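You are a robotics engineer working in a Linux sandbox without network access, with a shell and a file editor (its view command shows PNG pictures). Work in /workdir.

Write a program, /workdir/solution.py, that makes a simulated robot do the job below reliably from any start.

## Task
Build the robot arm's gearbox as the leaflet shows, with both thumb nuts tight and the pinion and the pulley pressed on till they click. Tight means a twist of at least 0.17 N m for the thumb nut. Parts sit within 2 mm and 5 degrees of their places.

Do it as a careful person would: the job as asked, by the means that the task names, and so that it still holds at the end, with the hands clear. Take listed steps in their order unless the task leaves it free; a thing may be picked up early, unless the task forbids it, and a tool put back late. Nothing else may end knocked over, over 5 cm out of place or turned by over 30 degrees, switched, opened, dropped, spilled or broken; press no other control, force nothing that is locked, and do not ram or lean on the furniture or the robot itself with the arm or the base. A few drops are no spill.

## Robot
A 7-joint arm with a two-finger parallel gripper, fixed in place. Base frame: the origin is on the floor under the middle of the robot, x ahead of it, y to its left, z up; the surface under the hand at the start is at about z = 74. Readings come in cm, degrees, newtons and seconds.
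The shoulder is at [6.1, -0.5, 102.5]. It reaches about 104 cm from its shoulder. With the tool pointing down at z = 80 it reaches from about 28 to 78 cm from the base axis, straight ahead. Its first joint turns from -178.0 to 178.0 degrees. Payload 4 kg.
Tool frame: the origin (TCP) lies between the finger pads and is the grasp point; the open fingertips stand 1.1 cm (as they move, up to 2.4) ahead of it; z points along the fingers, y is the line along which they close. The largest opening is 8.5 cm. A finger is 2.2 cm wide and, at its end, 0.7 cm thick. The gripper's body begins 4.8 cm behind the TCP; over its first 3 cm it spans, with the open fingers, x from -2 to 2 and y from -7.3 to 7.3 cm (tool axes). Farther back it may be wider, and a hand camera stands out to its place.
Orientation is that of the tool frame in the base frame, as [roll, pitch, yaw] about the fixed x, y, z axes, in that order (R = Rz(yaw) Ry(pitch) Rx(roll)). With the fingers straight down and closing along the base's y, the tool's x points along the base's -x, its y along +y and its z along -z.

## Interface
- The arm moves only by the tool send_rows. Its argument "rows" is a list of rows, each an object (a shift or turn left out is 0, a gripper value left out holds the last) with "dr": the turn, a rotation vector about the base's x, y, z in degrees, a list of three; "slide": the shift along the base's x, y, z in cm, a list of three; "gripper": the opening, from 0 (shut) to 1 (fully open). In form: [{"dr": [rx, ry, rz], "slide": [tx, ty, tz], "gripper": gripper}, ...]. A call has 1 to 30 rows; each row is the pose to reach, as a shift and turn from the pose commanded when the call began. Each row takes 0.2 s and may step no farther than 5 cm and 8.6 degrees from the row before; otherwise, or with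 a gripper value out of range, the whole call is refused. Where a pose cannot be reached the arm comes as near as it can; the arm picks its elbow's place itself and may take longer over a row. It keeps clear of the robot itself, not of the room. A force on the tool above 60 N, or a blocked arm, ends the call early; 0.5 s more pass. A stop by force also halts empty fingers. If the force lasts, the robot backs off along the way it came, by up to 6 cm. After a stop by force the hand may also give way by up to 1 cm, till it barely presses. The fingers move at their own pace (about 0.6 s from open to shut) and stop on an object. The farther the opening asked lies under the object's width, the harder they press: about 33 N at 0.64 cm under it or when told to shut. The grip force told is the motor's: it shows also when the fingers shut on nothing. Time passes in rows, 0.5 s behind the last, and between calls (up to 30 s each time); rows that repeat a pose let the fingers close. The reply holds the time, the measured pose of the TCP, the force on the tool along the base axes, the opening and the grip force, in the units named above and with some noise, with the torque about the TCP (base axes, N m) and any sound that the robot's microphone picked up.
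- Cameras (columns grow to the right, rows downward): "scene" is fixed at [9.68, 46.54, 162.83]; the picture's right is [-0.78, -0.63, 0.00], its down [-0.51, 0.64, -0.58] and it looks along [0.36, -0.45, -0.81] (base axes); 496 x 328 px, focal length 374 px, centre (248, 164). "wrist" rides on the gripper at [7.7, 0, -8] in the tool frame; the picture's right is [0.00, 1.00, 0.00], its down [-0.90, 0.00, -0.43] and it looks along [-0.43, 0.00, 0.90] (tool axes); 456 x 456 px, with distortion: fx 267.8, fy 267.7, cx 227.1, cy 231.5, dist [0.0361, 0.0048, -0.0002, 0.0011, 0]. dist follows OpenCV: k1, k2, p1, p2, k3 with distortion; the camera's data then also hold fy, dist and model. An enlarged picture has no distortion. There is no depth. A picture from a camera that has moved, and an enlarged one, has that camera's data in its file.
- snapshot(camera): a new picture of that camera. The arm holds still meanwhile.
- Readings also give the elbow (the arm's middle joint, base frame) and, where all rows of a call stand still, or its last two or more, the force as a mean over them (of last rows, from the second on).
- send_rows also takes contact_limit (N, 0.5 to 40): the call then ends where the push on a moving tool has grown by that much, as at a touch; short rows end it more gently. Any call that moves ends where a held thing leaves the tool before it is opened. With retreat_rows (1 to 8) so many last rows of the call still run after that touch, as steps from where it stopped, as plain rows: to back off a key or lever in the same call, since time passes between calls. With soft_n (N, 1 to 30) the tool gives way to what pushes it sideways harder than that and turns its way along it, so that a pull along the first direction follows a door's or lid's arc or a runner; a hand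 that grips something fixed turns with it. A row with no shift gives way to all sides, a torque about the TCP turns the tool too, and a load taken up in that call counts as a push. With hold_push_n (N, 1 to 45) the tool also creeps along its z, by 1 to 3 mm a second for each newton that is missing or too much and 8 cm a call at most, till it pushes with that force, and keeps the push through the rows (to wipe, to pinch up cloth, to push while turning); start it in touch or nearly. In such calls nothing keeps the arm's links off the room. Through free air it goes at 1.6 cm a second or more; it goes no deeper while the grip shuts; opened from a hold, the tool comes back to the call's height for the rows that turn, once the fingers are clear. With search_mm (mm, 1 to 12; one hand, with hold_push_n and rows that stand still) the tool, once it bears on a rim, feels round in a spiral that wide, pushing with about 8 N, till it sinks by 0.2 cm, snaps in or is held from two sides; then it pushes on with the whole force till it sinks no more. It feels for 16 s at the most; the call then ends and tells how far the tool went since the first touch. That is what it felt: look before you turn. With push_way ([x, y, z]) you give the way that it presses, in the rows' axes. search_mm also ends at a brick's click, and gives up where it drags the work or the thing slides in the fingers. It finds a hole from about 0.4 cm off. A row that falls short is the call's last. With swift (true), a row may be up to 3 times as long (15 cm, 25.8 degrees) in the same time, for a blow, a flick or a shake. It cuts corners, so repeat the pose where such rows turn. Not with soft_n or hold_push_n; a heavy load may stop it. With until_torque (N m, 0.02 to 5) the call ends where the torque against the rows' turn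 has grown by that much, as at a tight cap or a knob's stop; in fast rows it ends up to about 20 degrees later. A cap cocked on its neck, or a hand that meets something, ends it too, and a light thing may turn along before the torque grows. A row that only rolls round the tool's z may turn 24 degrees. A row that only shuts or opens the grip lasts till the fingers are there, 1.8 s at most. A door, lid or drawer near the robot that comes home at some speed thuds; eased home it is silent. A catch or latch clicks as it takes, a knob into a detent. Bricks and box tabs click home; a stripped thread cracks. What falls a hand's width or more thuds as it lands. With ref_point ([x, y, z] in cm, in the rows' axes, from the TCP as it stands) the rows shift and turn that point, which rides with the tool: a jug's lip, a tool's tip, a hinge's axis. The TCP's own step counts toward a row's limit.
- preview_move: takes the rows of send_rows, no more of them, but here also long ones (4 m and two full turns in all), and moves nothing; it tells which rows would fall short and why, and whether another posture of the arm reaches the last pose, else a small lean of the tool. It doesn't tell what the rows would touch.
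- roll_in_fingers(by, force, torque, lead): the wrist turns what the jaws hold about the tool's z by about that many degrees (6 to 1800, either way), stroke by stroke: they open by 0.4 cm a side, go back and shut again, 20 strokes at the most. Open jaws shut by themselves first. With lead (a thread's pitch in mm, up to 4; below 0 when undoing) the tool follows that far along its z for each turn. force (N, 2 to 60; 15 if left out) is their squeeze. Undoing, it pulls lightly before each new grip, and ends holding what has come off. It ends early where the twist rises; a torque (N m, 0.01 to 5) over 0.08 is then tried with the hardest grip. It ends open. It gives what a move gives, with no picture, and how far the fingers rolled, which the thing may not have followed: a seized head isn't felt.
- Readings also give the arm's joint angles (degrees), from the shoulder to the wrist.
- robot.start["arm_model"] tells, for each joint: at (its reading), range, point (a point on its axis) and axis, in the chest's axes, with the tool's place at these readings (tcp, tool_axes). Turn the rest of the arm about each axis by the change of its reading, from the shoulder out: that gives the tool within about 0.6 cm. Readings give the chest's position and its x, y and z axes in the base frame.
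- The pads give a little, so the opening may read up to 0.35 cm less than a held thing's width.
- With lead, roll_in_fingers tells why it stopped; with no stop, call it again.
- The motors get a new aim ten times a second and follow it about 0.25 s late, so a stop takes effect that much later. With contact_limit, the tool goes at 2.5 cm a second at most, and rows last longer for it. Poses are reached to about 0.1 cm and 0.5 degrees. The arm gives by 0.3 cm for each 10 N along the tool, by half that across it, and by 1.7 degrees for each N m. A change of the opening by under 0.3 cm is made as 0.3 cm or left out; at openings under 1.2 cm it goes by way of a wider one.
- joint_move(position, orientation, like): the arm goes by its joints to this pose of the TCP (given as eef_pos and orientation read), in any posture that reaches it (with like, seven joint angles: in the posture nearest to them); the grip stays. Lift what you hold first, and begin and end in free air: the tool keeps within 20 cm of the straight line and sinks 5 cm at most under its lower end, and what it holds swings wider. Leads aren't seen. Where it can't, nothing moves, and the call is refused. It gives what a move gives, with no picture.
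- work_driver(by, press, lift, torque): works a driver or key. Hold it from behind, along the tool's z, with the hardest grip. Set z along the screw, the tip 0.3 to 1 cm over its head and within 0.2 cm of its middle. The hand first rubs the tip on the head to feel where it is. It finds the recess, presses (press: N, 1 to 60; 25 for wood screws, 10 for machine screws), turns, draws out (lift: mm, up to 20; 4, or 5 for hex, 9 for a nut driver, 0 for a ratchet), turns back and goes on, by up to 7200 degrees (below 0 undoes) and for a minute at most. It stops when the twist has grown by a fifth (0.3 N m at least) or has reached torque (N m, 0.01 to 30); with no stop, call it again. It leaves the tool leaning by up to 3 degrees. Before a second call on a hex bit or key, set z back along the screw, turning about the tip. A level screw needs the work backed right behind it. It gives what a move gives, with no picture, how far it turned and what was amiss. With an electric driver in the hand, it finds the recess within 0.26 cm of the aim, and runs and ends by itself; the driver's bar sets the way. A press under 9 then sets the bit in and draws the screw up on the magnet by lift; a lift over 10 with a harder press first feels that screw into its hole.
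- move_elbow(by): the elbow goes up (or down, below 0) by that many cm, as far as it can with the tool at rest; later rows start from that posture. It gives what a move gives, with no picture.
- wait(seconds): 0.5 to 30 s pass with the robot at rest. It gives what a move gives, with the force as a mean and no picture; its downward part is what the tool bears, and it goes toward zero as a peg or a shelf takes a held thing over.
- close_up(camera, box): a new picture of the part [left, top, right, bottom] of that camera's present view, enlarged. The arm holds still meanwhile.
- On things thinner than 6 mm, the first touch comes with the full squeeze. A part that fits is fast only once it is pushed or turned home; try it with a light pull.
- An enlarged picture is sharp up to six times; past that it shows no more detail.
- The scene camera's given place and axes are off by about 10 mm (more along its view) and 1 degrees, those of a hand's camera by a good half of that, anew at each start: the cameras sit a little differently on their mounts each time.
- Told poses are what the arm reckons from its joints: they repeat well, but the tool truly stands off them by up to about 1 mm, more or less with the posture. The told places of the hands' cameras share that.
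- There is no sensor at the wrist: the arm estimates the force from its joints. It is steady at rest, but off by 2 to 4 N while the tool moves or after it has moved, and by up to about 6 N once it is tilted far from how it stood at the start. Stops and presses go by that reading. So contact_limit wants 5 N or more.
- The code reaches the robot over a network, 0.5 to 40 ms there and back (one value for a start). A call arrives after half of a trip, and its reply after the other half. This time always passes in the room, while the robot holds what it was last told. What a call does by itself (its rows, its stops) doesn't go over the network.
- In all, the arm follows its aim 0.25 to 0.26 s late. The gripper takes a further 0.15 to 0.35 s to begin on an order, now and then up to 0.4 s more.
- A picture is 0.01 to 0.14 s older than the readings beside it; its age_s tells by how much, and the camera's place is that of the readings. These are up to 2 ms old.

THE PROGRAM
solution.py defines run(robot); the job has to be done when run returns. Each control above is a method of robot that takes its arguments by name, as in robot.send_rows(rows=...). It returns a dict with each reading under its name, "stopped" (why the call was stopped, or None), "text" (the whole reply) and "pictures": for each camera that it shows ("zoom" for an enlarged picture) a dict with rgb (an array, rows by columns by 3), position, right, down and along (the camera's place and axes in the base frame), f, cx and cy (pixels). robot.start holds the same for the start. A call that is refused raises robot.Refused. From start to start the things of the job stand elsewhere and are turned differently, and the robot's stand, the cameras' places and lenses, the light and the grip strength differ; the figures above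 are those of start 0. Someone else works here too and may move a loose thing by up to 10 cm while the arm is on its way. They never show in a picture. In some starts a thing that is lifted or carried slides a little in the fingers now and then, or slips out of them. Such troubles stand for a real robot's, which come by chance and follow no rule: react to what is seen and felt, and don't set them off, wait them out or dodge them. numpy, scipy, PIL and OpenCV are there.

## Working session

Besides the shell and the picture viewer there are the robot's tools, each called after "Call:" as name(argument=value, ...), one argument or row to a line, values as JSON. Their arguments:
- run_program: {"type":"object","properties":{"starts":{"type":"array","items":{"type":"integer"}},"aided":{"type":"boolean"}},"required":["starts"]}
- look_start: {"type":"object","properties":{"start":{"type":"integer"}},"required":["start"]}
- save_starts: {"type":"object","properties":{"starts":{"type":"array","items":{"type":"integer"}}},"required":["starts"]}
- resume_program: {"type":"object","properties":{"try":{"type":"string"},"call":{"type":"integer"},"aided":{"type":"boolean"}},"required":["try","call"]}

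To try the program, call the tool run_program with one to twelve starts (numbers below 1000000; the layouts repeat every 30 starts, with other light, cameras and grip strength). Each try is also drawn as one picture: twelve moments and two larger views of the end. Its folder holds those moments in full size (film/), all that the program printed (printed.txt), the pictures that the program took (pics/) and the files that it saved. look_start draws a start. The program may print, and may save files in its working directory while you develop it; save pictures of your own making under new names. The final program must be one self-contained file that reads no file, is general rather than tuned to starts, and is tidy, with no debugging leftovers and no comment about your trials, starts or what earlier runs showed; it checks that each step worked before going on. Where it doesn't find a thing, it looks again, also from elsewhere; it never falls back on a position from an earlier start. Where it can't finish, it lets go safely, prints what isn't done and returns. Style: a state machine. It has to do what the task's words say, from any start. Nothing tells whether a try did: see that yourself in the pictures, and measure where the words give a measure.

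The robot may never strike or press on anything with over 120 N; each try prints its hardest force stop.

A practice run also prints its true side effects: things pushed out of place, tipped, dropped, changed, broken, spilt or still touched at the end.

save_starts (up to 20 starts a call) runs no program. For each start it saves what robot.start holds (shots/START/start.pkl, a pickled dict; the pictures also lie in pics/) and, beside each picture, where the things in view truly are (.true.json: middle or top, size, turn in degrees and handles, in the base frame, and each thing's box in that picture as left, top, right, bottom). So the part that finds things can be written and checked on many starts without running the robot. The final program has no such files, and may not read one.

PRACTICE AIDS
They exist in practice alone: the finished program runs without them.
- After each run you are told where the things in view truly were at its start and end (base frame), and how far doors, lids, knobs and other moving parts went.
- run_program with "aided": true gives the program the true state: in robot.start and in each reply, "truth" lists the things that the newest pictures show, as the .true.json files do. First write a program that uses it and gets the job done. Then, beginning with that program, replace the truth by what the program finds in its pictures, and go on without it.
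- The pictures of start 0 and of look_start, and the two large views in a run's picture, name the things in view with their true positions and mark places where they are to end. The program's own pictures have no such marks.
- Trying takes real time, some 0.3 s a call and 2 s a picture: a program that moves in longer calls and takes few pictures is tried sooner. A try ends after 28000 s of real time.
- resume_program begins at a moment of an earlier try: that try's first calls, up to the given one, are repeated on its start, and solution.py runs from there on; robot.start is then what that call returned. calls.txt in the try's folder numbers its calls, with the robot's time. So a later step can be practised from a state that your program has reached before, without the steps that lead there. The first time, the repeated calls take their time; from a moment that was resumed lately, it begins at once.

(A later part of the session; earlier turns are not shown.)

```bash
cd /workdir/dev && cat p7_job.py
```

```text
# ---------------------------------------------------------------- the job

@dataclass
class Step:
    """A part of the leaflet. Heights are those of its foot over the frame's."""
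    name: str
    kind: str
    x: float                # its place along the frame
    seat: float             # its height at home
    peg: str                # what it goes onto or into
    entry: float            # its height where it first meets that
    slide: float = 0.0      # the last bit that it slides by itself, where the fingers have no room
    meshes: str = None      # the gear whose small teeth it meets
    pressed: bool = False


STEPS = [
    Step("pinion", "pinion", MOTOR, BOSS, "shaft", MOTOR_TOP, pressed=True),
    Step("axle 1", "axle", AXLES[0], AXLE_FOOT, "hole", BOSS),
    Step("axle 2", "axle", AXLES[1], AXLE_FOOT, "hole", BOSS),
    Step("axle 3", "axle", AXLES[2], AXLE_FOOT, "hole", BOSS),
    Step("gear on axle 1", "double gear", AXLES[0], BOSS, "axle 1", AXLE_TOP, meshes="pinion"),
    Step("spacer on axle 2", "short spacer", AXLES[1], BOSS, "axle 2", AXLE_TOP, slide=0.9),
    Step("spacer on axle 3", "long spacer", AXLES[2], BOSS, "axle 3", AXLE_TOP),
    Step("gear on axle 2", "double gear", AXLES[1], BOSS + 1.2, "axle 2", AXLE_TOP, meshes="gear on axle 1"),
    Step("spacer on axle 1", "short spacer", AXLES[0], BOSS + 2.3, "axle 1", AXLE_TOP),
    Step("output gear", "output gear", AXLES[2], BOSS + 2.4, "axle 3", AXLE_TOP, meshes="gear on axle 2"),
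    Step("pillar 1", "pillar", STUDS[0], PLATE, "stud", STUD_TOP),
    Step("pillar 2", "pillar", STUDS[1], PLATE, "stud", STUD_TOP),
    Step("bridge", "bridge", 0.0, PLATE + 3.7, "frame", STUD_TOP),
    Step("thumb nut 1", "thumb nut", STUDS[0], PLATE + 4.7, "stud", STUD_TOP, slide=0.5),
    Step("thumb nut 2", "thumb nut", STUDS[1], PLATE + 4.7, "stud", STUD_TOP, slide=0.5),
    Step("bearing", "bearing", AXLES[2], PLATE + 4.2, "output gear", BOSS + 5.1),
    Step("pulley", "pulley", AXLES[2], BOSS + 5.2, "output gear", BOSS + 6.4, pressed=True),
]

# Lookouts over the table: azimuth, distance from the shoulder, and lean of the hand.
LOOKOUTS = [(-24, 36, 11), (6, 36, 11), (38, 36, 11), (48, 56, 23), (26, 56, 23), (4, 56, 23), (-18, 56, 23)]
MORE_LOOKOUTS = [(-38, 50, 20), (-8, 46, 16), (16, 46, 16), (60, 42, 14), (64, 58, 26), (36, 62, 32), (-28, 62, 32)]
NUT_TORQUE = 0.25
SETBACKS = 14
LEDGES = {"frame": (PLATE,), "bridge": (1.0,), "rack": (1.8, RACK_FLOOR)}
FIRM_GRIP = (0.5, 0.5, 0.02, 0.2, 0.3, 10.0)
SINKING = (0, 0.1, 0.5, 0, 0, 10.0)


class Builder:
    """The state machine. Each state is a method that does its work and gives the next state."""

    def __init__(self, robot):
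        self.robot, self.arm, self.room = robot, Arm(robot), Room()
        self.eyes = Eyes(robot, self.arm)
        self.gearbox, self.fitted, self.doubts = None, {}, []
        self.part = None          # the step's part as it stands before it is picked
        self.load = None          # the part in the fingers, in tool axes
        self.goal = None          # where the arm is to bring it
        self.placed = None        # the part on the gearbox, till it is checked
        self.missed_at = None     # where the part was lost
        self.width = self.clicks = self.fastenings = self.setbacks = 0
        self.fast = self.gearbox_sought = False

    def run(self):
        state = self.survey
        while state:
            note("--", state.__name__, self.step.name if self.step else "")  # DBG
            try:
                state = state()
            except (Trouble, self.robot.Refused) as trouble:
                print(f"{self.step.name if self.step else 'end'}: {trouble}")
                note("TROUBLE", trouble, self.arm.stopped, truth_of(self))  # DBG
                self.setbacks += 1
                state = self.recover if self.setbacks <= SETBACKS + 3 else None
        undone = self.doubts + [step.name for step in STEPS if step.name not in self.fitted]
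        print("Not done: " + ", ".join(undone) if undone else "The gearbox is built.")

    # ---- helpers

    @property
    def step(self):
        return STEPS[len(self.fitted)] if len(self.fitted) < len(STEPS) else None

    @property
    def span(self):
        return 2 * SHAPES[self.step.kind].ball[1] + 1

    def holding(self):
        return self.load is not None and abs(self.arm.width - self.width) < 0.3

    def fit_to_insert(self):
        """Whether the part sits in the fingers so that it can go in."""
        least, most = (-24, 48) if self.step.kind == "axle" else (-12, 12)
        return (least < upright_lean(self.load) < most and abs(self.load.axes[1, 2]) < 0.06
                and abs(self.width - GRIPS[self.step.kind][1]) < 0.3
                and self.can_lay(0 if self.load.axes[0, 0] > 0 else 180))

    def held(self):
        return self.load.carried_by(Thing("fingers", self.arm.position, self.arm.axes, shape=Shape()))

    def reach(self, station, opening=None, height=0.0):
        """Goes to a station, or that high over it, if there is a way."""
        arm, (position, yaw, lean) = self.arm, station
        end = within_reach(position + height * UP, yaw, lean) if height else station
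        route = self.room.route(arm.station, end, max(arm.width, opening or 0), self.load)
        if route:
            if not arm.swing(route, opening) or arm.twisted:
                raise Trouble("the hand was stopped on its way")
            arm.lift_elbow()
        return bool(route)

    def go(self, stations, opening=None, height=0.0):
        """Goes to the first of the stations that can be reached; gives it."""
        for station in stations:
            if self.reach(station, opening, height):
                return station
        raise Trouble("the hand has no way to its place")

    def approach(self, part, height):
        """Goes over the best grasp of a part that can be reached; gives it."""
        for grasp in self.grasps(part):
            if self.reach(grasp.station, grasp.opening, height):
                return grasp
        self.room.forget(part, *self.room.having("unknown"))
        self.missed_at = part.middle
        raise Trouble(f"the fingers cannot get at the {part.kind}")

    def set_gearbox(self, pose):
        self.room.forget(self.gearbox)
        self.gearbox = Thing("frame", pose.position, pose.axes, pose.score,
                             Assembly([Thing("frame", np.zeros(3)), *self.fitted.values()]))
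        self.room.things.append(self.gearbox)

    def work_yaw(self):
        """The hand's yaw over the gearbox: the fingers close across it."""
        around = azimuth(self.gearbox.world([self.step.x, 0, 0]))
        return around + wrap(self.gearbox.yaw - around, 180)

    def can_lay(self, yaw):
        """Whether the wrist can turn a part that is held at this yaw to it into line with the gearbox."""
        return self.step.kind != "bridge" or abs(wrap(self.gearbox.yaw + yaw - azimuth(self.gearbox.position))) < 148

    def grasps(self, part):
        return self.room.grasps(part, lambda yaw: self.can_lay(yaw - part.yaw))

    def look_from(self, lookout):
        around, out, lean = lookout
        self.go([(at_height(SHOULDER + out * heading(around), TABLE + 36), around, lean)],
                None if self.load else FULL_OPENING)
        view = self.eyes.snapshot()
        if self.load:
            view.blind |= view.cover([self.held()], 4)
        return view

    def views_of(self, point, span):
        """Enlarged pictures of a point from three sides."""
        eyes, stands, views = self.eyes, [], []
        for way, lean in itertools.product(range(-120, 121, 30), (0, 12, 24, 36)):
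            axes = hand_axes(azimuth(point) + way, lean)
            eye = point - 25 * axes @ eyes.tilt[:, 2]
            hidden = any(thing.shape.hides(thing.local([point + 0.5 * UP]), thing.local(eye))[0]
                         for thing in self.room.having("frame", "leaflet"))
            stands.append((eye, 20 * hidden + abs(way) / 100 + lean / 6,
                           (eye - axes @ eyes.place, azimuth(point) + way, lean)))
        for _ in range(3):
            others = [view.eye for view in views] or [point]
            stands.sort(key=lambda stand: stand[1] - min(12, *(apart(stand[0], other) for other in others)))
            if any(self.reach(station, FULL_OPENING) for _, _, station in stands):
                views.append(eyes.zoom(point, span))
        return views

    def examine(self, point, without):
        """The step's part, if it stands or lies anyhow near the point."""
        kind = self.step.kind
        known = [piece for thing in self.room.things if thing.kind != "unknown" and thing is not without
                 for piece in thing.pieces() if apart(piece.middle, point) < piece.shape.ball[1] + self.span + 4]
        levels = [TABLE] + [thing.position[2] + ledge for thing in known for ledge in LEDGES.get(thing.kind, ())
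                            if (np.abs(thing.local(point)[:2]) < thing.shape.boxes[1].max(0)[:2] + 3).all()]
        views = self.views_of(point, self.span + 6)
        if len(views) < 2:
            return None
        part = find_fallen(views, kind, point, [level for level in levels if abs(level + 1 - point[2]) < 2.5], known)
        for view in views: sketch("exam", view, [part], known)  # DBG
        note("exam", part.middle, part.tilt, part.score, truth_of(self))  # DBG
        return part if part.score > 0.64 else None

    def suspects(self, near):
        """Looks round, first near a point, and gives each place worth examining with what seems to stand there."""
        kind, room, lookouts = self.step.kind, self.room, LOOKOUTS + MORE_LOOKOUTS
        if near is not None:
            lookouts = [(azimuth(near) + aside, np.clip(apart(near, SHOULDER) - 4, 34, 60), 16)
                        for aside in (0, 20, -20)] + lookouts
        for count, lookout in enumerate(lookouts):
            before, view = room.having(kind), self.look_from(lookout)
            if kind in ("bridge", "axle"):
                self.find_large_things([view])
            self.take_stock(view, 1.8 if count < 3 else 1.3)
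            yield from [(thing.middle, thing) for thing in room.having(kind) if thing not in before]
            known = [thing for thing in room.things if thing.kind != "unknown"]
            yield from [(point, None) for point in tinted_spots(view, kind, known)]
            if count == 2:
                tops = [piece.world([x, 0, LEDGES[piece.kind][0] + 1]) for thing in known for piece in thing.pieces()
                        for x in {"frame": (-7.5, -2.5, 2.5, 7.5), "bridge": (-7.5, -2.5, 2.5, 7.5),
                                  "rack": (-3, 3)}.get(piece.kind, ())]
                yield from [(point, None) for point in tops if near is None or apart(point, near) < 25]

    def find_large_things(self, views):
        """Looks for the bridge and for the rack with its axles, as far as they are still wanted."""
        room = self.room
        for kind, top in (("bridge", 1.0), ("rack", 1.8)):
            if kind in self.fitted:
                continue
            others = [thing for thing in room.having("frame", "leaflet", "bridge") if thing.kind != kind]
            thing = find_flat(views, Thing(kind, np.zeros(3)), top, others)
            note(kind, thing.position, thing.yaw, thing.score)  # DBG
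            if thing.score > 0.3 and not any(apart(thing.middle, old.middle) < 0.5 for old in room.having(kind)):
                room.forget(*room.having(kind))
                room.things.append(thing)
                if kind == "rack" and "axle 3" not in self.fitted:
                    room.forget(*room.having("axle"))
                    room.things += [Thing("axle", thing.world([x, 0, RACK_FLOOR])) for x in RACK_SLOTS]

    def take_stock(self, view, least=1.8):
        """Looks closely at all that stands out in a view from here and is not known yet."""
        room = self.room
        known = [thing for thing in room.things if thing.kind != "unknown"]
        for point, width, strength in find_spots(view, known):
            if strength < least or not view.shows(view.project(point), 12):
                continue
            if any(apart(thing.middle, point) < RADII[thing.kind] + 0.8 for thing in room.having(*LOOKS)):
                continue
            close = self.eyes.zoom(point, 9.0) if width < 7 else None
            thing = identify(close, point) if close else None
            if close: sketch("spot", close, [thing])  # DBG
            if thing and any(apart(other.middle, thing.middle) < 1.0 for other in room.having(*LOOKS)):
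                continue
            if not thing and strength > 2.5 and width > 1.2 and apart(point, SHOULDER) > 34:
                thing = Thing("unknown", at_height(point, TABLE), shape=Shape().drum(0.55 * width, 0, min(width, 12)))
            if thing:
                room.forget(*[other for other in room.having("unknown") if apart(other.position, thing.position) < 2.5])
                room.things.append(thing)

    def see_load(self, screens=()):
        """Fits the held part in a picture, for it may have slid. Gives it and the fingers."""
        view = self.eyes.zoom(self.held().middle, self.span + 1)
        hand = self.eyes.hand(view, self.arm.width)
        screens, level = [hand, *screens], hand_axes(self.arm.yaw)
        expected = self.load.carried_by(hand)
        sunk = match(view, [expected.moved(-UP * depth) for depth in np.arange(-0.8, 1.6, 0.08)], 0.02, screens)
        held, sunk = (refine([view], guess, SINKING, level, screens) for guess in (expected, sunk))
        note("load", self.load.position, self.load.score, "firm", held.position - expected.position, held.score,  # DBG
             "sunk", sunk.position - expected.position, sunk.score)  # DBG
        if sunk.score > 1.12 * held.score:
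            held = sunk
        if held.score < 0.72 * self.load.score:
            pads = hand.world([0, 0, tip_reach(self.arm.width) - 0.5])
            askew = match(view, [guess.moved(-UP * depth, hand.axes[:, 1] * pitch, pads)
                                 for guess in (expected, held) for depth in (-0.4, 0, 0.4, 0.8)
                                 for pitch in range(-24, 25, 4)], 0.6, screens)
            for _ in range(2):
                askew = refine([view], askew, (1, 0.3, 0.1, 0.5, 8, 10), level, screens)
            note("askew", askew.position - expected.position, askew.tilt, askew.score)  # DBG
            if askew.score > 1.2 * held.score:
                held = askew
        if np.linalg.norm(held.position - expected.position) > 0.15: note("SLID", held.position, truth_of(self))  # DBG
        sketch("held", view, [held], screens)  # DBG
        self.load = held.relative_to(hand)
        return held, hand

    def see_gearbox(self, view, screens):
        box = match(view, [self.gearbox], 0.6, screens)
        box = refine([view], box, (0.5, 0.5, 0, 0, 0, 0.15), screens=screens)
< truncated lines 272-350 >
...P, axes) is not None and \
                    self.room.clearance(self.room.obstacles([part]), [hand_body(opening)], position, axes) > 0.2:
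                stations.append((position, yaw, lean))
        position, yaw, lean = self.go(stations, opening, 2.0)
        if arm.line(position, hand_axes(yaw, lean), step=0.4, contact_limit=10):
            arm.line(position - 4.0 * heading(yaw), step=0.3, contact_limit=15)
        arm.rise(2.5)
        self.room.forget(part)
        self.missed_at, self.setbacks = part.position, self.setbacks + 1
        return self.search if self.setbacks <= SETBACKS else self.withdraw

    def pick(self):
        arm, part = self.arm, self.part
        grasp = self.approach(part, part.top - part.floor + 0.7 - (0 if part.toppled else GRIPS[part.kind][0]))
        position, yaw, lean = grasp.station
        note("grasp", grasp, "laying", laying(part.kind, part.axes[:, 2] @ hand_axes(yaw, lean)), arm.joints)  # DBG
        self.room.forget(part)
        self.missed_at = part.middle
        if not arm.line(position, hand_axes(yaw, lean), step=0.4, contact_limit=10):
            raise Trouble(f"the fingers met something at the {part.kind}")
        arm.grip(0)
        if abs(arm.width - grasp.width) > (0.3 if part.toppled else 0.2):
            raise Trouble(f"the fingers missed the {part.kind}")
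        view = self.eyes.zoom(part.middle, self.span + 1)
        hand = self.eyes.hand(view, arm.width)
        screens = [hand, *self.room.having("rack")]
        held = part.moved(-hand.axes[:, 1] * hand.local(part.middle)[1])
        held = refine([view], match(view, spins(held), 0.15, screens), FIRM_GRIP, hand_axes(yaw), screens)
        sketch("grip", view, [held], screens)  # DBG
        self.load, self.width, self.missed_at = held.relative_to(hand), arm.width, None
        note("grip", arm.width, self.load.position, held.score)  # DBG
        if not arm.rise(3.0 if part.floor < TABLE + 1 else max(CARRY_HEIGHT - part.floor, 3.0)):
            raise Trouble(f"the {part.kind} did not come up")
        return self.set_down if part.toppled else self.aim

    def set_down(self):
        """Puts the held part down on a free place, upright if the hand can lean that far, for a better grip."""
        arm, room = self.arm, self.room
        position, yaw, lean = self.go(room.free_stands(self.load, self.width, arm.position), height=2.0)
        if self.held().tilt < 3 and abs(lean) < 30:
            self.see_load()
            position, yaw, lean = self.go(room.free_stands(self.load, self.width, self.held().position), height=2.0)
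        arm.line(position + 0.6 * UP, hand_axes(yaw, lean), step=0.5, contact_limit=10)
        arm.line(position - 0.3 * UP, step=0.1, contact_limit=6)
        part = self.held().foot_down()
        note("laid", part.middle, part.floor - TABLE, part.tilt, "lean", lean, arm.position - position, bool(arm.stopped), arm.joints)  # DBG
        self.let_go()
        if part.tilt < 3:
            room.things.append(Thing(part.kind, at_height(part.position, TABLE), turn(UP * part.yaw)))
        else:
            self.missed_at = part.middle
        self.setbacks += 1
        return self.withdraw if self.setbacks > SETBACKS else self.fetch if part.tilt < 3 else self.search

    def let_go(self):
        """Opens the fingers and lifts them over the part."""
        arm = self.arm
        top = self.held().top if self.load else arm.position[2]
        arm.grip(self.width + JAW_ROOM)
        self.load = None
        arm.rise(max(top - arm.position[2] + tip_reach(arm.width), 0) + 1.5, 0.5)

    def aim(self):
        """Carries the part over the gearbox and measures it and its peg from one stand."""
        arm, step = self.arm, self.step
        if not self.fit_to_insert():
            return self.set_down
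        yaw, x = self.work_yaw(), step.x
        aside = -heading(yaw) * max(RADII[step.kind] + 0.9 - (CARRY_HEIGHT - TABLE - step.entry) / 2, 0)
        if step.kind == "bridge":
            yaw = self.gearbox.yaw + (0 if self.load.axes[0, 0] > 0 else 180)
            aside, x = 4.2 * heading(yaw + 90), STUDS[1] * np.sign(self.load.axes[0, 0])
        lean = upright_lean(self.load)
        foot = at_height(self.gearbox.world([step.x, 0, 0]) + aside, CARRY_HEIGHT)
        self.go([(foot - hand_axes(yaw, lean) @ self.load.position, yaw, lean)])
        held, hand = self.see_load()
        if not self.fit_to_insert():
            return self.set_down
        view = self.eyes.zoom(self.gearbox.world([x, 0, step.entry]), 12 if step.kind == "bridge" else 7)
        box = peg = self.see_gearbox(view, [hand, held])
        sketch("peg", view, [box], [hand, held])  # DBG
        if box.score < 0.22 and not self.gearbox_sought:
            return self.find_gearbox
        self.gearbox_sought = False
        if step.peg != "frame":
            expected = self.fitted.get(step.peg) or Thing(step.peg, [x, 0, step.entry])
            others = [thing.carried_by(box) for thing in self.fitted.values() if thing is not expected]
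            peg = refine([view], expected.carried_by(box), (0.1, 0.1, 0, 0, 0, 0), screens=[hand, held, *others])
            note("peg", box.local(peg.position) - expected.position, peg.score)  # DBG
        self.set_gearbox(box)
        spin = 0.0
        if step.meshes:
            mate = self.fitted[step.meshes].yaw / TOOTH_PITCH["pinion"]
            spin = wrap(box.yaw + 180 + (0.5 - mate) * TOOTH_PITCH[step.kind] - held.yaw, TOOTH_PITCH[step.kind])
        elif step.kind == "bridge":
            spin = wrap(box.yaw - held.yaw)
        self.goal = Thing(step.kind, at_height(peg.position, box.position[2] + step.seat) + arm.position - hand.position,
                          turn(UP * (held.yaw + spin)))
        return self.insert

    def find_gearbox(self):
        """Finds the gearbox anew after it has been moved."""
        views = [self.look_from(lookout) for lookout in LOOKOUTS[:3]]
        box = find_flat(views, self.gearbox, PLATE, self.room.having("leaflet"))
        if box.score > 0.25:
            self.set_gearbox(box.moved([0, 0, self.gearbox.position[2] - box.position[2]]))
        self.gearbox_sought = True
        raise Trouble("the gearbox was not where it had been")

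    def insert(self):
        """Lowers the part by touch, feeling for the hole or the teeth's gaps where it bears."""
        arm, step, goal = self.arm, self.step, self.goal
        yaw, lean = arm.yaw + wrap(goal.yaw - self.held().yaw), upright_lean(self.load)
        axes, offset = hand_axes(yaw, lean if abs(lean) > 1.5 else 0.0), np.zeros(3)
        for height in (CARRY_HEIGHT - goal.position[2], step.entry - step.seat + 1.0, step.entry - step.seat + 0.4):
            foot = goal.position + height * UP
            if not arm.line(foot - axes @ self.load.position + offset, axes, step=1.0, contact_limit=12):
                raise Trouble(f"the {step.kind} met something on its way down")
            offset += 0.6 * at_height(foot - self.held().position, 0)
        self.clicks = arm.clicks
        for attempt, twist in enumerate((0, 5, -10, 13, -16)):
            overrun = 0.3 if step.slide == 0 or step.kind == "thumb nut" else 0.0
            arm.line(arm.aim - (self.over_seat() - step.slide + overrun) * UP, step=0.15, contact_limit=6)
            note("insert", self.held().position - goal.position, arm.force, bool(arm.stopped))  # DBG
            if not self.holding():
                raise Trouble(f"the {step.kind} slipped out")
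            if self.over_seat() < (0.4 if step.pressed else step.slide + (0.15 if step.meshes or attempt == 0 else 0.3)):
                break
            if step.meshes and self.over_seat() < 1.6 and not step.pressed:
                arm.line(arm.aim + 0.2 * UP, turn(UP * (twist or 2)) @ arm.aim_axes)
            elif attempt < 2:
                arm.push(10, search_mm=3)
                tell("search", arm); note("   ", self.held().position - goal.position)  # DBG
                if self.over_seat() < step.slide + 0.3:
                    break
        if self.over_seat() > (0.6 if step.pressed else step.slide + 0.3):
            self.see_load([self.gearbox])
        if self.over_seat() > (0.6 if step.pressed else step.slide + 0.3):
            raise Trouble(f"the {step.kind} does not go home")
        self.placed = Thing(step.kind, self.gearbox.world([step.x, 0, step.seat]), turn(UP * self.held().yaw))
        self.fast, self.fastenings = False, 0
        if step.kind == "thumb nut":
            arm.grip(self.width + JAW_ROOM)
            self.load = None
        else:
            self.let_go()
        return self.fasten

    def fasten(self):
        """Makes the placed part fast if it is to be, and notes it if that fails again and again."""
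        step = self.step
        self.fast |= self.arm.clicks > self.clicks if step.pressed else step.kind != "thumb nut"
        if self.fast:
            return self.check
        if self.fastenings == 3:
            self.doubts.append(f"making the {step.name} fast")
            return self.check
        self.fastenings += 1
        return self.press if step.pressed else self.tighten

    def press(self):
        """Presses the part with the shut fingertips till it clicks."""
        arm, top = self.arm, self.goal.position + (HEIGHTS[self.step.kind] + tip_reach(0)) * UP
        if apart(arm.position, top) > 1.0:
            self.go([(top, self.work_yaw(), 0)], height=4.0)
        arm.line(top + 1.5 * UP, hand_axes(arm.yaw))
        arm.grip(0)
        arm.line(arm.aim - 2.0 * UP, step=0.15, contact_limit=6)
        for force in (25, 35, 45):
            if arm.clicks == self.clicks:
                arm.push(force, 14)
                tell("press", arm); note("   ", arm.position - top)  # DBG
        for _ in range(2):
            if arm.clicks == self.clicks:
                arm.follow([(arm.aim - 0.15 * UP, arm.aim_axes)] * 4)
                tell("press more", arm)  # DBG
        arm.rise(3.5, 0.5)
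        if arm.clicks == self.clicks:
            raise Trouble(f"the {self.step.kind} does not click")
        return self.fasten

    def tighten(self):
        """Runs the nut down its thread till the twist is reached."""
        arm, (tips, width) = self.arm, GRIPS["thumb nut"]
        seated = self.goal.position + (tips + tip_reach(width)) * UP
        if np.linalg.norm(arm.position - seated) > 1.5:
            self.go([(seated, self.work_yaw(), 0)], width + JAW_ROOM, 2.5)
            arm.line(seated + 0.3 * UP, step=0.3, contact_limit=10)
        for _ in range(6):
            arm.line(at_height(seated, max(arm.position[2], seated[2])), hand_axes(arm.yaw))
            arm.read(self.robot.roll_in_fingers(by=1800, force=15, torque=NUT_TORQUE, lead=1.0))
            arm.trust_readings()
            tell("roll", arm); note("   ", arm.position - seated)  # DBG
            self.fast = "torque" in (arm.stopped or "")
            if self.fast:
                break
        self.let_go()
        if not self.fast:
            raise Trouble("the thumb nut does not get tight")
        return self.fasten

    def see_placed(self, aside):
        """The placed part, fitted in a picture from one side, and the gearbox in that picture."""
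        step, yaw = self.step, self.work_yaw()
        self.go([(at_height(self.placed.position, CARRY_HEIGHT + 2.5) + side * heading(yaw + 90), yaw, 0)
                 for side in (aside, -aside, 0)], FULL_OPENING)
        view = self.eyes.zoom(self.placed.middle, self.span + 3)
        hand = self.eyes.hand(view, self.arm.width)
        box = self.see_gearbox(view, [hand, self.placed])
        placed, fits = Thing(step.kind, box.world([step.x, 0, step.seat]), self.placed.axes), []
        for heights in ([0.0], np.arange(0.25, 2, 0.125)):
            seen = match(view, [guess.moved(UP * z) for guess in spins(placed) for z in heights], 0.03, [hand, box])
            fits.append(refine([view], seen, (0.02, 0.02, 1, 1, 1, 10), screens=[hand, box],
                               prior=placed.moved(twist=UP * wrap(seen.yaw - placed.yaw))))
        note("fits", [(round(t.position[2] - placed.position[2], 2), round(t.score, 2)) for t in fits])  # DBG
        seen = fits[int(fits[1].score > 1.25 * fits[0].score)]
        seen = refine([view], phase_small_teeth(view, seen, [hand, box]), (0.01, 0.01, 0.01, 0, 0, 2), screens=[hand, box])
        sketch("check", view, [seen], [hand, box])  # DBG
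        return seen, box

    def check(self):
        """Looks whether the part sits at home, from a second side if the first leaves doubt."""
        step = self.step
        for aside in (3.5, -3.5):
            seen, box = self.see_placed(aside)
            there, proud = edge_likeness(seen) > 0.55, seen.position[2] - box.position[2] - step.seat
            note("check", proud, seen.tilt, seen.score, edge_likeness(seen), truth_of(self))  # DBG
            if there and proud < 0.35:
                self.fitted[step.name] = Thing(step.kind, [step.x, 0, step.seat], turn(UP * (seen.yaw - box.yaw)))
                self.set_gearbox(box)
                self.placed, self.setbacks = None, 0
                return self.fetch if self.step else self.withdraw
        self.placed = None
        if not there:
            self.missed_at = seen.position
            raise Trouble(f"the {step.kind} is not at its place")
        self.room.things.append(seen)
        raise Trouble(f"the {step.kind} stands proud")

    def recover(self):
        """Gets the hand into free air and takes the step up again."""
        arm = self.arm
        arm.trust_readings()
        if self.gearbox is None:
            return self.survey if self.setbacks <= 3 else None
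        if self.load is not None and not self.holding():
            self.missed_at, self.load = arm.position, None
        if self.load is None and arm.reply["finger_force"] > 5:
            arm.grip(arm.width + JAW_ROOM)
        low = self.held().floor if self.load else arm.position[2] - tip_reach(arm.width)
        if low < CARRY_HEIGHT - 1:
            arm.rise(CARRY_HEIGHT - low if apart(arm.position, SHOULDER) < 64 else 3.0)
        if arm.twisted:
            around = azimuth(arm.position)
            arm.line(at_height(SHOULDER + 46 * heading(around), TABLE + 38))
            arm.unfold(at_height(SHOULDER + 46 * heading(around), TABLE + 38), around, 10)
        if not self.step or self.setbacks > SETBACKS:
            return self.set_down if self.load else self.withdraw
        if self.load or self.placed:
            return self.aim if self.load else self.fasten
        return self.fetch if self.missed_at is None else self.search

    def withdraw(self):
        around = azimuth(self.arm.position)
        self.go([(at_height(SHOULDER + 40 * heading(around), TABLE + 34), around, 0)])


def run(robot):
    robot = Spy(robot)  # DBG
    try: return Builder(robot).run()  # DBG
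    except Exception: return note(traceback.format_exc()), print('CRASH')  # DBG
    Builder(robot).run()
```

```bash
cd /workdir/dev && sed -n 268,352p p7_job.py; cat dbg.py
```

```text
    def see_gearbox(self, view, screens):
        box = match(view, [self.gearbox], 0.6, screens)
        box = refine([view], box, (0.5, 0.5, 0, 0, 0, 0.15), screens=screens)
        note("box", self.gearbox.local(box.position), box.yaw - self.gearbox.yaw, box.score)  # DBG
        return box

    def over_seat(self):
        """How high the held part stands over its seat."""
        return self.held().position[2] - self.goal.position[2]

    # ---- states

    def survey(self):
        arm, room = self.arm, self.room
        around, out, lean = LOOKOUTS[0]
        arm.unfold(at_height(SHOULDER + out * heading(around), TABLE + 36), around, lean)
        lookouts = LOOKOUTS + (MORE_LOOKOUTS if self.setbacks else [])
        views = [self.look_from(lookout) for lookout in lookouts]
        frame = find_frame(views)
        note("frame", frame and (frame.position, frame.yaw, frame.score))  # DBG
        room.things = [frame] if frame else []
        frame = frame and self.eyes.calibrate(frame, room)
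        if not frame:
            raise Trouble("the frame was not found")
        for view in views:
            view.remount(self.eyes.mount)
        room.things = find_leaflets(views)
        self.set_gearbox(frame)
        self.find_large_things(views)
        for lookout in lookouts:
            self.take_stock(self.look_from(lookout))
        note("STOCK", [(t.kind, t.position[:2].round(1).tolist()) for t in room.things])  # DBG
        return self.fetch

    def fetch(self):
        """Goes over the step's part and makes sure where it stands."""
        parts = self.room.having(self.step.kind)
        if not parts:
            return self.search
        self.part = part = min(parts, key=lambda thing: (not thing.toppled, apart(thing.middle, self.gearbox.position)))
        if part.toppled:
            return self.pick
        if part.kind == "bridge" and apart(part.position, SHOULDER) > 62 and not self.grasps(part):
            return self.rake
        self.approach(part, HEIGHTS[part.kind] + 4)
        view = self.eyes.zoom(part.middle, self.span + 2)
        screens = [self.eyes.hand(view, self.arm.width), *self.room.having("rack", "frame")]
        self.part = locate(view, part, 1.2, screens)
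        sketch("look", view, [self.part], screens)  # DBG
        note("look", self.part.position - part.position, self.part.score, likeness(view, self.part), "lean", self.arm.lean)  # DBG
        self.room.forget(part)
        if likeness(view, self.part) < 0.55:
            self.missed_at = None if part.kind == "axle" and len(parts) > 1 else part.position
            raise Trouble(f"the {part.kind} is not where it was")
        self.room.things.append(self.part)
        return self.pick

    def search(self):
        """Looks for the step's part where it went missing, and then all over the table."""
        room, near, self.missed_at, examined = self.room, self.missed_at, None, []
        for point, seeming in self.suspects(near):
            if not seeming and any(np.linalg.norm(point - other) < 2.0 for other in examined):
                continue
            examined.append(point)
            part = self.examine(point, seeming)
            if part:
                room.forget(seeming, *[thing for thing in room.having("unknown")
                                       if apart(thing.position, part.middle) < part.shape.ball[1] + 1.5])
                room.things.append(part)
            if part or seeming:
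                return self.fetch
        self.setbacks += 4
        raise Trouble(f"the {self.step.kind} is nowhere to be seen")

    def rake(self):
        """Draws a bridge that lies too far off to be gripped nearer, with the fingers behind it."""
        arm, part, opening, stations = self.arm, self.part, 6.0, []
        yaw = azimuth(part.position) + wrap(part.yaw + 90 - azimuth(part.position), 180)
        for lean in (16, 24, 32, 40):
            corner = part.position + 0.3 * UP + (3.1 + 0.7 * math.tan(math.radians(lean))) * heading(yaw)
            position, axes = corner - hand_axes(yaw, lean) @ [-1.1, 0, tip_reach(opening)], hand_axes(yaw, lean)
            if posture(position, axes) is not None and posture(position + 2 * UP, axes) is not None and \
                    self.room.clearance(self.room.obstacles([part]), [hand_body(opening)], position, axes) > 0.2:
                stations.append((position, yaw, lean))


# ---- DBG
import os, time, traceback
np.set_printoptions(precision=2, suppress=True, linewidth=200)
_LOG = open('log.txt', 'w') if not globals().get('OFFLINE') else None
_CALLS = [0]
TRUTH = {}
def note(*a):
    s = ' '.join(('%.2f' % x) if isinstance(x, (float, np.floating)) else str(x) for x in a)
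    if _LOG: _LOG.write('[%d] %s\n' % (_CALLS[0], s)); _LOG.flush()
    else: print(s)
def sketch(tag, view, things, screens=()):
    if not _LOG: return
    im = np.clip(255 * (view.rgb / 255.) ** 0.8, 0, 255).astype(np.uint8).copy()
    for t in things:
        if t is None: continue
        for u in view.project(t.edges(view.eye, screens)[0]):
            if abs(u).max() < 3000: cv2.circle(im, (int(round(u[0])), int(round(u[1]))), 1, (255, 0, 255), -1)
    cv2.imwrite('s%03d_%s.jpg' % (_CALLS[0], tag.replace(' ', '_')), im[:, :, ::-1])
class Spy:
    def __init__(self, robot):
        self._r = robot; self.start = robot.start; self.Refused = robot.Refused; self._truth(robot.start)
        self._f = open('replies.txt', 'w')
    def _truth(self, r):
        self.truth = r.get('truth') or []
        for t in self.truth: TRUTH[(t['name'], tuple(t['centre']))] = t
    def __getattr__(self, name):
        f = getattr(self._r, name)
        def call(**k):
            _CALLS[0] += 1
            r = f(**k); self._truth(r)
            short = {a: (b if a != 'rows' else (len(b), {c: np.round(d, 2).tolist() for c, d in b[-1].items()})) for a, b in k.items()}
            lines = [l for l in r['text'].split('\n') if not l.startswith(('chest', 'elbow'))]
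            self._f.write('[%d] %s %s\n    %s\n' % (_CALLS[0], name, short, ' | '.join(lines))); self._f.flush()
            return r
        return call
KIND = {'motor pinion': 'pinion', 'steel axle': 'axle', 'ball bearing': 'bearing', 'belt pulley': 'pulley', 'gearbox frame': 'frame', 'gearbox bridge': 'bridge', 'axle rack': 'rack'}
def tell(tag, arm):
    t = arm.reply['text']; extra = [l for l in t.split('\n') if not l.startswith(('clock','eef','orient','force','mean','moment','width','finger_f','joint','elbow','chest'))]
    note(tag, arm.position, 'F', arm.force, 'M', arm.reply['moment'], 'w', arm.width, extra)
def truth_of(job):
    if not job.step: return ''
    out = []
    for t in job.robot.truth:
        if KIND.get(t['name'], t['name']) == job.step.kind:
            c = np.array(t['centre'])
            out.append((t['centre'], t['tilt']) + ((job.gearbox.local(c).round(1).tolist(),) if job.gearbox is not None and apart(c, job.gearbox.position) < 13 else ()))
    return 'T ' + str(out)
```

Call:
run_program(
  starts=[1,3,6,15,9,11,17,19],
  aided=true,
)

```text
start 1: the program ran to its end; ended at 1014 s after 421 calls; force stops 0; side effects: none; picture: runs/018_start1/film.png
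truly, at the start (base frame, cm): gearbox frame middle [52.5, -2.0, 80.0], turned -90.0 degrees; steel axle middle [53.8, -19.6, 77.3], turned -66.0 degrees; steel axle middle [55.7, -23.6, 77.3], turned -66.0 degrees; steel axle middle [57.5, -27.6, 77.3], turned -66.0 degrees; double gear middle [78.4, 30.4, 75.1], turned 153.0 degrees; double gear middle [66.3, 21.9, 75.1], turned 78.0 degrees; output gear middle [64.0, 11.2, 76.0], turned 1.0 degrees; short spacer middle [38.3, 3.7, 74.6], turned -10.0 degrees; short spacer middle [38.0, -35.6, 74.6], turned 131.0 degrees; long spacer middle [35.1, -21.4, 75.2], turned 65.0 degrees; pillar middle [66.3, -28.8, 75.8], turned 47.0 degrees; pillar middle [56.2, -38.2, 75.8], turned 94.0 degrees; gearbox bridge middle [68.7, -3.5, 74.5], turned -66.0 degrees; ball bearing middle [74.9, 22.8, 74.5], turned 7.0 degrees; motor pinion middle [38.1, -2.4, 74.7], turned 22.0 degrees; thumb nut middle [62.8, -36.3, 74.7], turned -165.0 degrees
truly, at the end (base frame, cm): gearbox frame middle [52.5, -2.0, 80.0], turned -90.0 degrees; steel axle middle [52.5, 0.2, 81.9], turned 44.0 degrees; steel axle middle [52.5, -3.2, 81.9], turned -125.0 degrees; double gear middle [52.5, -3.2, 82.6], turned 60.0 degrees; double gear middle [52.5, 0.2, 81.4], turned 165.0 degrees; output gear middle [52.5, -6.6, 84.7], turned -92.0 degrees; pillar middle [52.5, 7.2, 82.0], turned 164.0 degrees; pillar middle [52.5, -11.3, 82.0], turned 37.0 degrees; gearbox bridge middle [52.5, -2.0, 84.4], turned -90.0 degrees; ball bearing middle [52.5, -6.6, 84.9], turned 136.0 degrees; thumb nut middle [52.5, -11.2, 85.6], turned 122.0 degrees; thumb nut middle [52.5, 7.2, 85.6], turned -71.0 degrees; belt pulley middle [52.5, -6.6, 86.3], turned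 17.0 degrees; axle rack middle [55.7, -23.6, 74.9], turned -66.0 degrees
The gearbox is built.

start 3: the program ran to its end; ended at 490 s after 309 calls; force stops 0; side effects: none; picture: runs/018_start3/film.png
truly, at the start (base frame, cm): gearbox frame middle [57.5, 13.0, 80.0], turned -90.0 degrees; steel axle middle [48.2, 6.9, 77.3], turned -126.0 degrees; steel axle middle [45.5, 3.4, 77.3], turned -126.0 degrees; steel axle middle [42.9, -0.2, 77.3], turned -126.0 degrees; double gear middle [48.3, 32.3, 75.1], turned 177.0 degrees; double gear middle [79.5, 43.2, 75.1], turned -178.0 degrees; output gear middle [63.8, 34.7, 76.0], turned -100.0 degrees; short spacer middle [73.0, -10.4, 74.6], turned -85.0 degrees; short spacer middle [44.6, -6.7, 74.6], turned -41.0 degrees; long spacer middle [47.4, -13.6, 75.2], turned -46.0 degrees; pillar middle [67.0, 16.1, 75.8], turned -99.0 degrees; pillar middle [60.7, -8.0, 75.8], turned -93.0 degrees; gearbox bridge middle [77.1, 25.5, 74.5], turned 93.0 degrees; ball bearing middle [37.9, 31.1, 74.5], turned 65.0 degrees; motor pinion middle [47.3, 14.6, 74.7], turned 113.0 degrees; thumb nut middle [70.5, 0.7, 74.7], turned -13.0 degrees
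truly, at the end (base frame, cm): gearbox frame middle [57.5, 13.0, 80.0], turned -90.0 degrees; steel axle middle [57.5, 15.3, 81.9], turned -46.0 degrees; steel axle middle [57.5, 11.8, 81.9], turned -65.0 degrees; double gear middle [57.5, 15.3, 81.4], turned -119.0 degrees; double gear middle [57.5, 11.8, 82.6], turned -93.0 degrees; output gear middle [57.5, 8.4, 84.7], turned -44.0 degrees; short spacer middle [57.5, 15.3, 83.2], turned 16.0 degrees; pillar middle [57.5, 22.2, 82.0], turned -19.0 degrees; pillar middle [57.5, 3.8, 82.0], turned 7.0 degrees; gearbox bridge middle [77.1, 25.5, 74.5], turned 93.0 degrees; ball bearing middle [37.9, 31.1, 74.5], turned 65.0 degrees; motor pinion middle [57.4, 18.6, 81.0], turned -163.0 degrees; thumb nut middle [70.5, 0.7, 74.7], turned -13.0 degrees; thumb nut middle [76.9, 5.7, 74.7], turned -41.0 degrees; belt pulley middle [48.7, 43.6, 74.7], turned -86.0 degrees; axle rack middle [45.5, 3.4, 74.9], turned -126.0 degrees
bridge: the hand has no way to its place
bridge: the hand has no way to its place
bridge: the hand has no way to its place
bridge: the hand has no way to its place
bridge: the hand has no way to its place
bridge: the hand has no way to its place
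bridge: the hand has no way to its place
bridge: the hand has no way to its place
bridge: the hand has no way to its place
bridge: the hand has no way to its place
bridge: the hand has no way to its place
bridge: the hand has no way to its place
bridge: the hand has no way to its place
bridge: the hand has no way to its place
bridge: the hand has no way to its place
Not done: bridge, thumb nut 1, thumb nut 2, bearing, pulley

start 6: the program ran to its end; ended at 154 s after 98 calls; force stops 0; side effects: none; picture: runs/018_start6/film.png
truly, at the start (base frame, cm): gearbox frame middle [45.9, 18.4, 80.0], turned -89.0 degrees; steel axle middle [56.4, 7.5, 77.3], turned -72.0 degrees; steel axle middle [57.7, 3.3, 77.3], turned -72.0 degrees; steel axle middle [59.1, -0.9, 77.3], turned -72.0 degrees; double gear middle [44.2, 38.2, 75.1], turned -172.0 degrees; double gear middle [58.6, 27.8, 75.1], turned -16.0 degrees; output gear middle [50.7, 48.3, 76.0], turned 150.0 degrees; short spacer middle [53.3, 16.4, 74.6], turned 124.0 degrees; short spacer middle [58.5, 21.2, 74.6], turned 82.0 degrees; long spacer middle [60.9, -8.6, 75.2], turned -110.0 degrees; pillar middle [68.9, 3.9, 75.8], turned 64.0 degrees; pillar middle [64.5, -16.7, 75.8], turned -50.0 degrees; gearbox bridge middle [66.0, 18.0, 74.5], turned -90.0 degrees; ball bearing middle [73.0, 15.1, 74.5], turned -70.0 degrees; motor pinion middle [73.7, 31.5, 74.7], turned -78.0 degrees; thumb nut middle [66.1, 35.6, 74.7], turned 16.0 degrees
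truly, at the end (base frame, cm): gearbox frame middle [45.9, 18.4, 80.0], turned -89.0 degrees; steel axle middle [56.4, 7.5, 77.3], turned -72.0 degrees; steel axle middle [57.7, 3.3, 77.3], turned -72.0 degrees; steel axle middle [59.1, -0.9, 77.3], turned -72.0 degrees; double gear middle [44.2, 38.2, 75.1], turned -172.0 degrees; double gear middle [58.6, 27.8, 75.1], turned -16.0 degrees; output gear middle [50.7, 48.3, 76.0], turned 150.0 degrees; short spacer middle [53.3, 16.4, 74.6], turned 124.0 degrees; short spacer middle [58.5, 21.2, 74.6], turned 82.0 degrees; pillar middle [68.9, 3.9, 75.8], turned 64.0 degrees; gearbox bridge middle [66.0, 18.0, 74.5], turned -90.0 degrees; ball bearing middle [73.0, 15.1, 74.5], turned -70.0 degrees; motor pinion middle [55.5, 35.9, 74.7], turned -69.0 degrees; thumb nut middle [66.1, 35.6, 74.7], turned 16.0 degrees; thumb nut middle [36.2, -1.4, 74.7], turned 79.0 degrees; belt pulley middle [58.5, 44.5, 74.7], turned -87.0 degrees
pinion: the hand has no way to its place
pinion: the hand has no way to its place
pinion: the hand has no way to its place
pinion: the hand has no way to its place
pinion: the hand has no way to its place
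pinion: the hand has no way to its place
pinion: the hand has no way to its place
pinion: the hand has no way to its place
pinion: the hand has no way to its place
pinion: the hand has no way to its place
pinion: the hand has no way to its place
pinion: the hand has no way to its place
pinion: the hand has no way to its place
pinion: the hand has no way to its place
Not done: pinion, axle 1, axle 2, axle 3, gear on axle 1, spacer on axle 2, spacer on axle 3, gear on axle 2, spacer on axle 1, output gear, pillar 1, pillar 2, bridge, thumb nut 1, thumb nut 2, bearing, pulley

start 15: the program ran to its end; ended at 1003 s after 439 calls; force stops 0; side effects: none; picture: runs/018_start15/film.png
truly, at the start (base frame, cm): gearbox frame middle [45.3, 8.4, 80.0], turned -166.0 degrees; steel axle middle [64.0, -3.5, 77.3], turned -101.0 degrees; steel axle middle [63.1, -7.8, 77.3], turned -101.0 degrees; steel axle middle [62.3, -12.1, 77.3], turned -101.0 degrees; double gear middle [47.7, 34.0, 75.1], turned -165.0 degrees; double gear middle [87.2, 36.3, 75.1], turned -5.0 degrees; output gear middle [66.5, 37.1, 76.0], turned -105.0 degrees; short spacer middle [50.4, 19.9, 74.6], turned 94.0 degrees; short spacer middle [54.9, -11.1, 74.6], turned -26.0 degrees; long spacer middle [41.9, -11.9, 75.2], turned -44.0 degrees; pillar middle [69.2, -5.9, 75.8], turned 28.0 degrees; pillar middle [47.2, -19.9, 75.8], turned 82.0 degrees; gearbox bridge middle [69.8, 14.7, 74.5], turned -94.0 degrees; ball bearing middle [60.0, 5.0, 74.5], turned -3.0 degrees; motor pinion middle [71.7, 43.5, 74.7], turned -25.0 degrees; thumb nut middle [72.3, -15.0, 74.7], turned 168.0 degrees
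truly, at the end (base frame, cm): gearbox frame middle [45.0, 8.6, 80.0], turned -167.0 degrees; steel axle middle [47.1, 9.1, 81.9], turned -117.0 degrees; steel axle middle [43.8, 8.3, 81.9], turned -118.0 degrees; double gear middle [47.1, 9.1, 81.4], turned 149.0 degrees; double gear middle [43.8, 8.3, 82.6], turned 90.0 degrees; output gear middle [40.6, 7.5, 84.7], turned -123.0 degrees; pillar middle [54.0, 10.7, 82.0], turned 79.0 degrees; pillar middle [36.0, 6.5, 82.0], turned 124.0 degrees; gearbox bridge middle [45.0, 8.6, 84.4], turned -167.0 degrees; ball bearing middle [40.5, 7.5, 84.9], turned 18.0 degrees; motor pinion middle [50.4, 9.9, 81.0], turned -60.0 degrees; thumb nut middle [54.0, 10.7, 85.6], turned -31.0 degrees; thumb nut middle [36.0, 6.5, 85.6], turned -76.0 degrees; belt pulley middle [40.6, 7.5, 86.3], turned 80.0 degrees; axle rack middle [63.1, -7.8, 74.9], turned -101.0 degrees
The gearbox is built.

start 9: the program ran to its end; ended at 1080 s after 476 calls; force stops 0; side effects: none; picture: runs/018_start9/film.png
truly, at the start (base frame, cm): gearbox frame middle [52.5, 13.0, 80.0], turned -90.0 degrees; steel axle middle [49.2, -6.2, 77.3], turned -94.0 degrees; steel axle middle [48.9, -10.6, 77.3], turned -94.0 degrees; steel axle middle [48.6, -15.0, 77.3], turned -94.0 degrees; double gear middle [51.3, 32.5, 75.1], turned 86.0 degrees; double gear middle [39.3, 11.2, 75.1], turned 119.0 degrees; output gear middle [63.4, 46.2, 76.0], turned -144.0 degrees; short spacer middle [37.3, -9.5, 74.6], turned 145.0 degrees; short spacer middle [44.7, 4.8, 74.6], turned 74.0 degrees; long spacer middle [60.6, -0.2, 75.2], turned 166.0 degrees; pillar middle [66.1, -1.1, 75.8], turned 20.0 degrees; pillar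 middle [73.4, 6.8, 75.8], turned -1.0 degrees; gearbox bridge middle [64.2, 14.5, 74.5], turned -92.0 degrees; ball bearing middle [66.5, 39.0, 74.5], turned -4.0 degrees; motor pinion middle [47.8, 41.3, 74.7], turned -39.0 degrees; thumb nut middle [77.9, -11.8, 74.7], turned 168.0 degrees
truly, at the end (base frame, cm): gearbox frame middle [52.6, 13.0, 80.0], turned -90.0 degrees; steel axle middle [52.6, 15.2, 81.9], turned 45.0 degrees; steel axle middle [52.6, 11.8, 81.9], turned 46.0 degrees; double gear middle [52.6, 11.8, 82.7], turned 121.0 degrees; output gear middle [52.6, 8.4, 84.7], turned -104.0 degrees; pillar middle [52.6, 3.8, 82.0], turned -73.0 degrees; gearbox bridge middle [52.6, 13.0, 84.4], turned -90.0 degrees; ball bearing middle [52.6, 8.4, 84.9], turned 165.0 degrees; thumb nut middle [52.6, 3.8, 85.6], turned -92.0 degrees; thumb nut middle [52.6, 22.2, 85.6], turned 53.0 degrees; belt pulley middle [52.6, 8.4, 86.3], turned -28.0 degrees; axle rack middle [48.9, -10.6, 74.9], turned -94.0 degrees
bridge: the hand was stopped on its way
thumb nut 2: the hand was stopped on its way
bearing: the hand was stopped on its way
The gearbox is built.

start 11: the program ran to its end; ended at 962 s after 416 calls; force stops 0; side effects: none; picture: runs/018_start11/film.png
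truly, at the start (base frame, cm): gearbox frame middle [49.9, 12.8, 80.0], turned -19.0 degrees; steel axle middle [53.3, 0.6, 77.3], turned -97.0 degrees; steel axle middle [52.8, -3.8, 77.3], turned -97.0 degrees; steel axle middle [52.3, -8.1, 77.3], turned -97.0 degrees; double gear middle [48.3, 25.5, 75.1], turned 21.0 degrees; double gear middle [72.7, 30.7, 75.1], turned -19.0 degrees; output gear middle [68.7, 41.8, 76.0], turned -169.0 degrees; short spacer middle [65.2, 2.3, 74.6], turned -30.0 degrees; short spacer middle [45.7, -19.0, 74.6], turned 83.0 degrees; long spacer middle [61.6, -2.1, 75.2], turned -55.0 degrees; pillar middle [66.0, 18.8, 75.8], turned -122.0 degrees; pillar middle [62.5, -13.8, 75.8], turned 162.0 degrees; gearbox bridge middle [70.9, 0.8, 74.5], turned -85.0 degrees; ball bearing middle [72.9, 22.3, 74.5], turned -119.0 degrees; motor pinion middle [64.8, 27.5, 74.7], turned 101.0 degrees; thumb nut middle [42.0, -1.7, 74.7], turned -50.0 degrees
truly, at the end (base frame, cm): gearbox frame middle [49.9, 12.7, 80.0], turned -19.0 degrees; steel axle middle [47.8, 13.4, 81.9], turned -65.0 degrees; steel axle middle [51.0, 12.3, 81.9], turned -70.0 degrees; double gear middle [47.8, 13.4, 81.4], turned -19.0 degrees; double gear middle [51.0, 12.2, 82.6], turned -50.0 degrees; output gear middle [54.3, 11.2, 84.7], turned 144.0 degrees; pillar middle [41.2, 15.7, 82.0], turned -155.0 degrees; gearbox bridge middle [49.9, 12.7, 84.4], turned -19.0 degrees; ball bearing middle [54.2, 11.2, 84.9], turned -179.0 degrees; motor pinion middle [44.6, 14.5, 81.0], turned 52.0 degrees; thumb nut middle [41.2, 15.7, 85.6], turned -84.0 degrees; thumb nut middle [58.6, 9.6, 85.6], turned 34.0 degrees; belt pulley middle [54.3, 11.2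, 86.3], turned 169.0 degrees; axle rack middle [52.8, -3.8, 74.9], turned -97.0 degrees
The gearbox is built.

start 17: the program ran to its end; ended at 965 s after 417 calls; force stops 0; side effects: none; picture: runs/018_start17/film.png
truly, at the start (base frame, cm): gearbox frame middle [43.5, 10.9, 80.0], turned 171.0 degrees; steel axle middle [37.3, -2.0, 77.3], turned -68.0 degrees; steel axle middle [38.9, -6.1, 77.3], turned -68.0 degrees; steel axle middle [40.5, -10.2, 77.3], turned -68.0 degrees; double gear middle [53.4, 24.9, 75.1], turned -20.0 degrees; double gear middle [44.0, 41.0, 75.1], turned -113.0 degrees; output gear middle [59.2, 52.9, 76.0], turned -107.0 degrees; short spacer middle [57.2, 8.7, 74.6], turned 105.0 degrees; short spacer middle [50.8, 19.0, 74.6], turned -63.0 degrees; long spacer middle [68.6, -1.5, 75.2], turned -123.0 degrees; pillar middle [60.4, 23.4, 75.8], turned 35.0 degrees; pillar middle [68.3, -12.9, 75.8], turned 97.0 degrees; gearbox bridge middle [53.9, -21.0, 74.5], turned 106.0 degrees; ball bearing middle [64.7, 14.4, 74.5], turned -128.0 degrees; motor pinion middle [34.4, 22.2, 74.7], turned -118.0 degrees; thumb nut middle [64.5, -5.8, 74.7], turned -130.0 degrees
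truly, at the end (base frame, cm): gearbox frame middle [43.4, 10.8, 80.0], turned 169.0 degrees; steel axle middle [45.6, 10.3, 81.9], turned -48.0 degrees; steel axle middle [42.3, 11.0, 81.9], turned -59.0 degrees; double gear middle [45.6, 10.3, 81.4], turned -56.0 degrees; double gear middle [42.3, 11.0, 82.6], turned -158.0 degrees; output gear middle [39.0, 11.6, 84.7], turned -161.0 degrees; gearbox bridge middle [43.4, 10.8, 84.4], turned 169.0 degrees; ball bearing middle [39.0, 11.7, 84.9], turned -147.0 degrees; thumb nut middle [34.4, 12.5, 85.6], turned -150.0 degrees; thumb nut middle [52.5, 9.0, 85.6], turned 37.0 degrees; belt pulley middle [39.0, 11.6, 86.3], turned 21.0 degrees; axle rack middle [38.9, -6.1, 74.9], turned -68.0 degrees
The gearbox is built.

start 19: the program ran to its end; ended at 1049 s after 447 calls; force stops 0; side effects: none; picture: runs/018_start19/film.png
truly, at the start (base frame, cm): gearbox frame middle [57.5, 18.0, 80.0], turned -90.0 degrees; steel axle middle [59.6, -2.6, 77.3], turned -85.0 degrees; steel axle middle [60.0, -7.0, 77.3], turned -85.0 degrees; steel axle middle [60.4, -11.3, 77.3], turned -85.0 degrees; double gear middle [43.0, 12.4, 75.1], turned 106.0 degrees; double gear middle [60.6, 42.0, 75.1], turned -1.0 degrees; output gear middle [73.2, 29.8, 76.0], turned -73.0 degrees; short spacer middle [50.3, 15.4, 74.6], turned -96.0 degrees; short spacer middle [65.3, -1.7, 74.6], turned -71.0 degrees; long spacer middle [70.7, -4.5, 75.2], turned -77.0 degrees; pillar middle [57.7, 3.5, 75.8], turned 115.0 degrees; pillar middle [77.4, 17.2, 75.8], turned 102.0 degrees; gearbox bridge middle [71.3, 13.1, 74.5], turned -90.0 degrees; ball bearing middle [45.9, 21.5, 74.5], turned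 5.0 degrees; motor pinion middle [41.9, 32.0, 74.7], turned -11.0 degrees; thumb nut middle [69.1, -9.9, 74.7], turned 21.0 degrees
truly, at the end (base frame, cm): gearbox frame middle [57.5, 18.0, 80.0], turned -90.0 degrees; steel axle middle [57.5, 20.2, 81.9], turned 45.0 degrees; steel axle middle [57.5, 16.8, 81.9], turned 47.0 degrees; double gear middle [57.5, 20.2, 81.4], turned 165.0 degrees; double gear middle [57.5, 16.8, 82.6], turned 58.0 degrees; output gear middle [57.5, 13.4, 84.7], turned -17.0 degrees; pillar middle [57.5, 27.2, 82.0], turned -90.0 degrees; gearbox bridge middle [57.5, 18.0, 84.4], turned -90.0 degrees; ball bearing middle [57.5, 13.4, 84.9], turned 35.0 degrees; thumb nut middle [57.5, 27.2, 85.6], turned 99.0 degrees; thumb nut middle [57.5, 8.8, 85.6], turned 141.0 degrees; belt pulley middle [57.5, 13.4, 86.3], turned 179.0 degrees; axle rack middle [60.0, -7.0, 74.9], turned -85.0 degrees
The gearbox is built.
```

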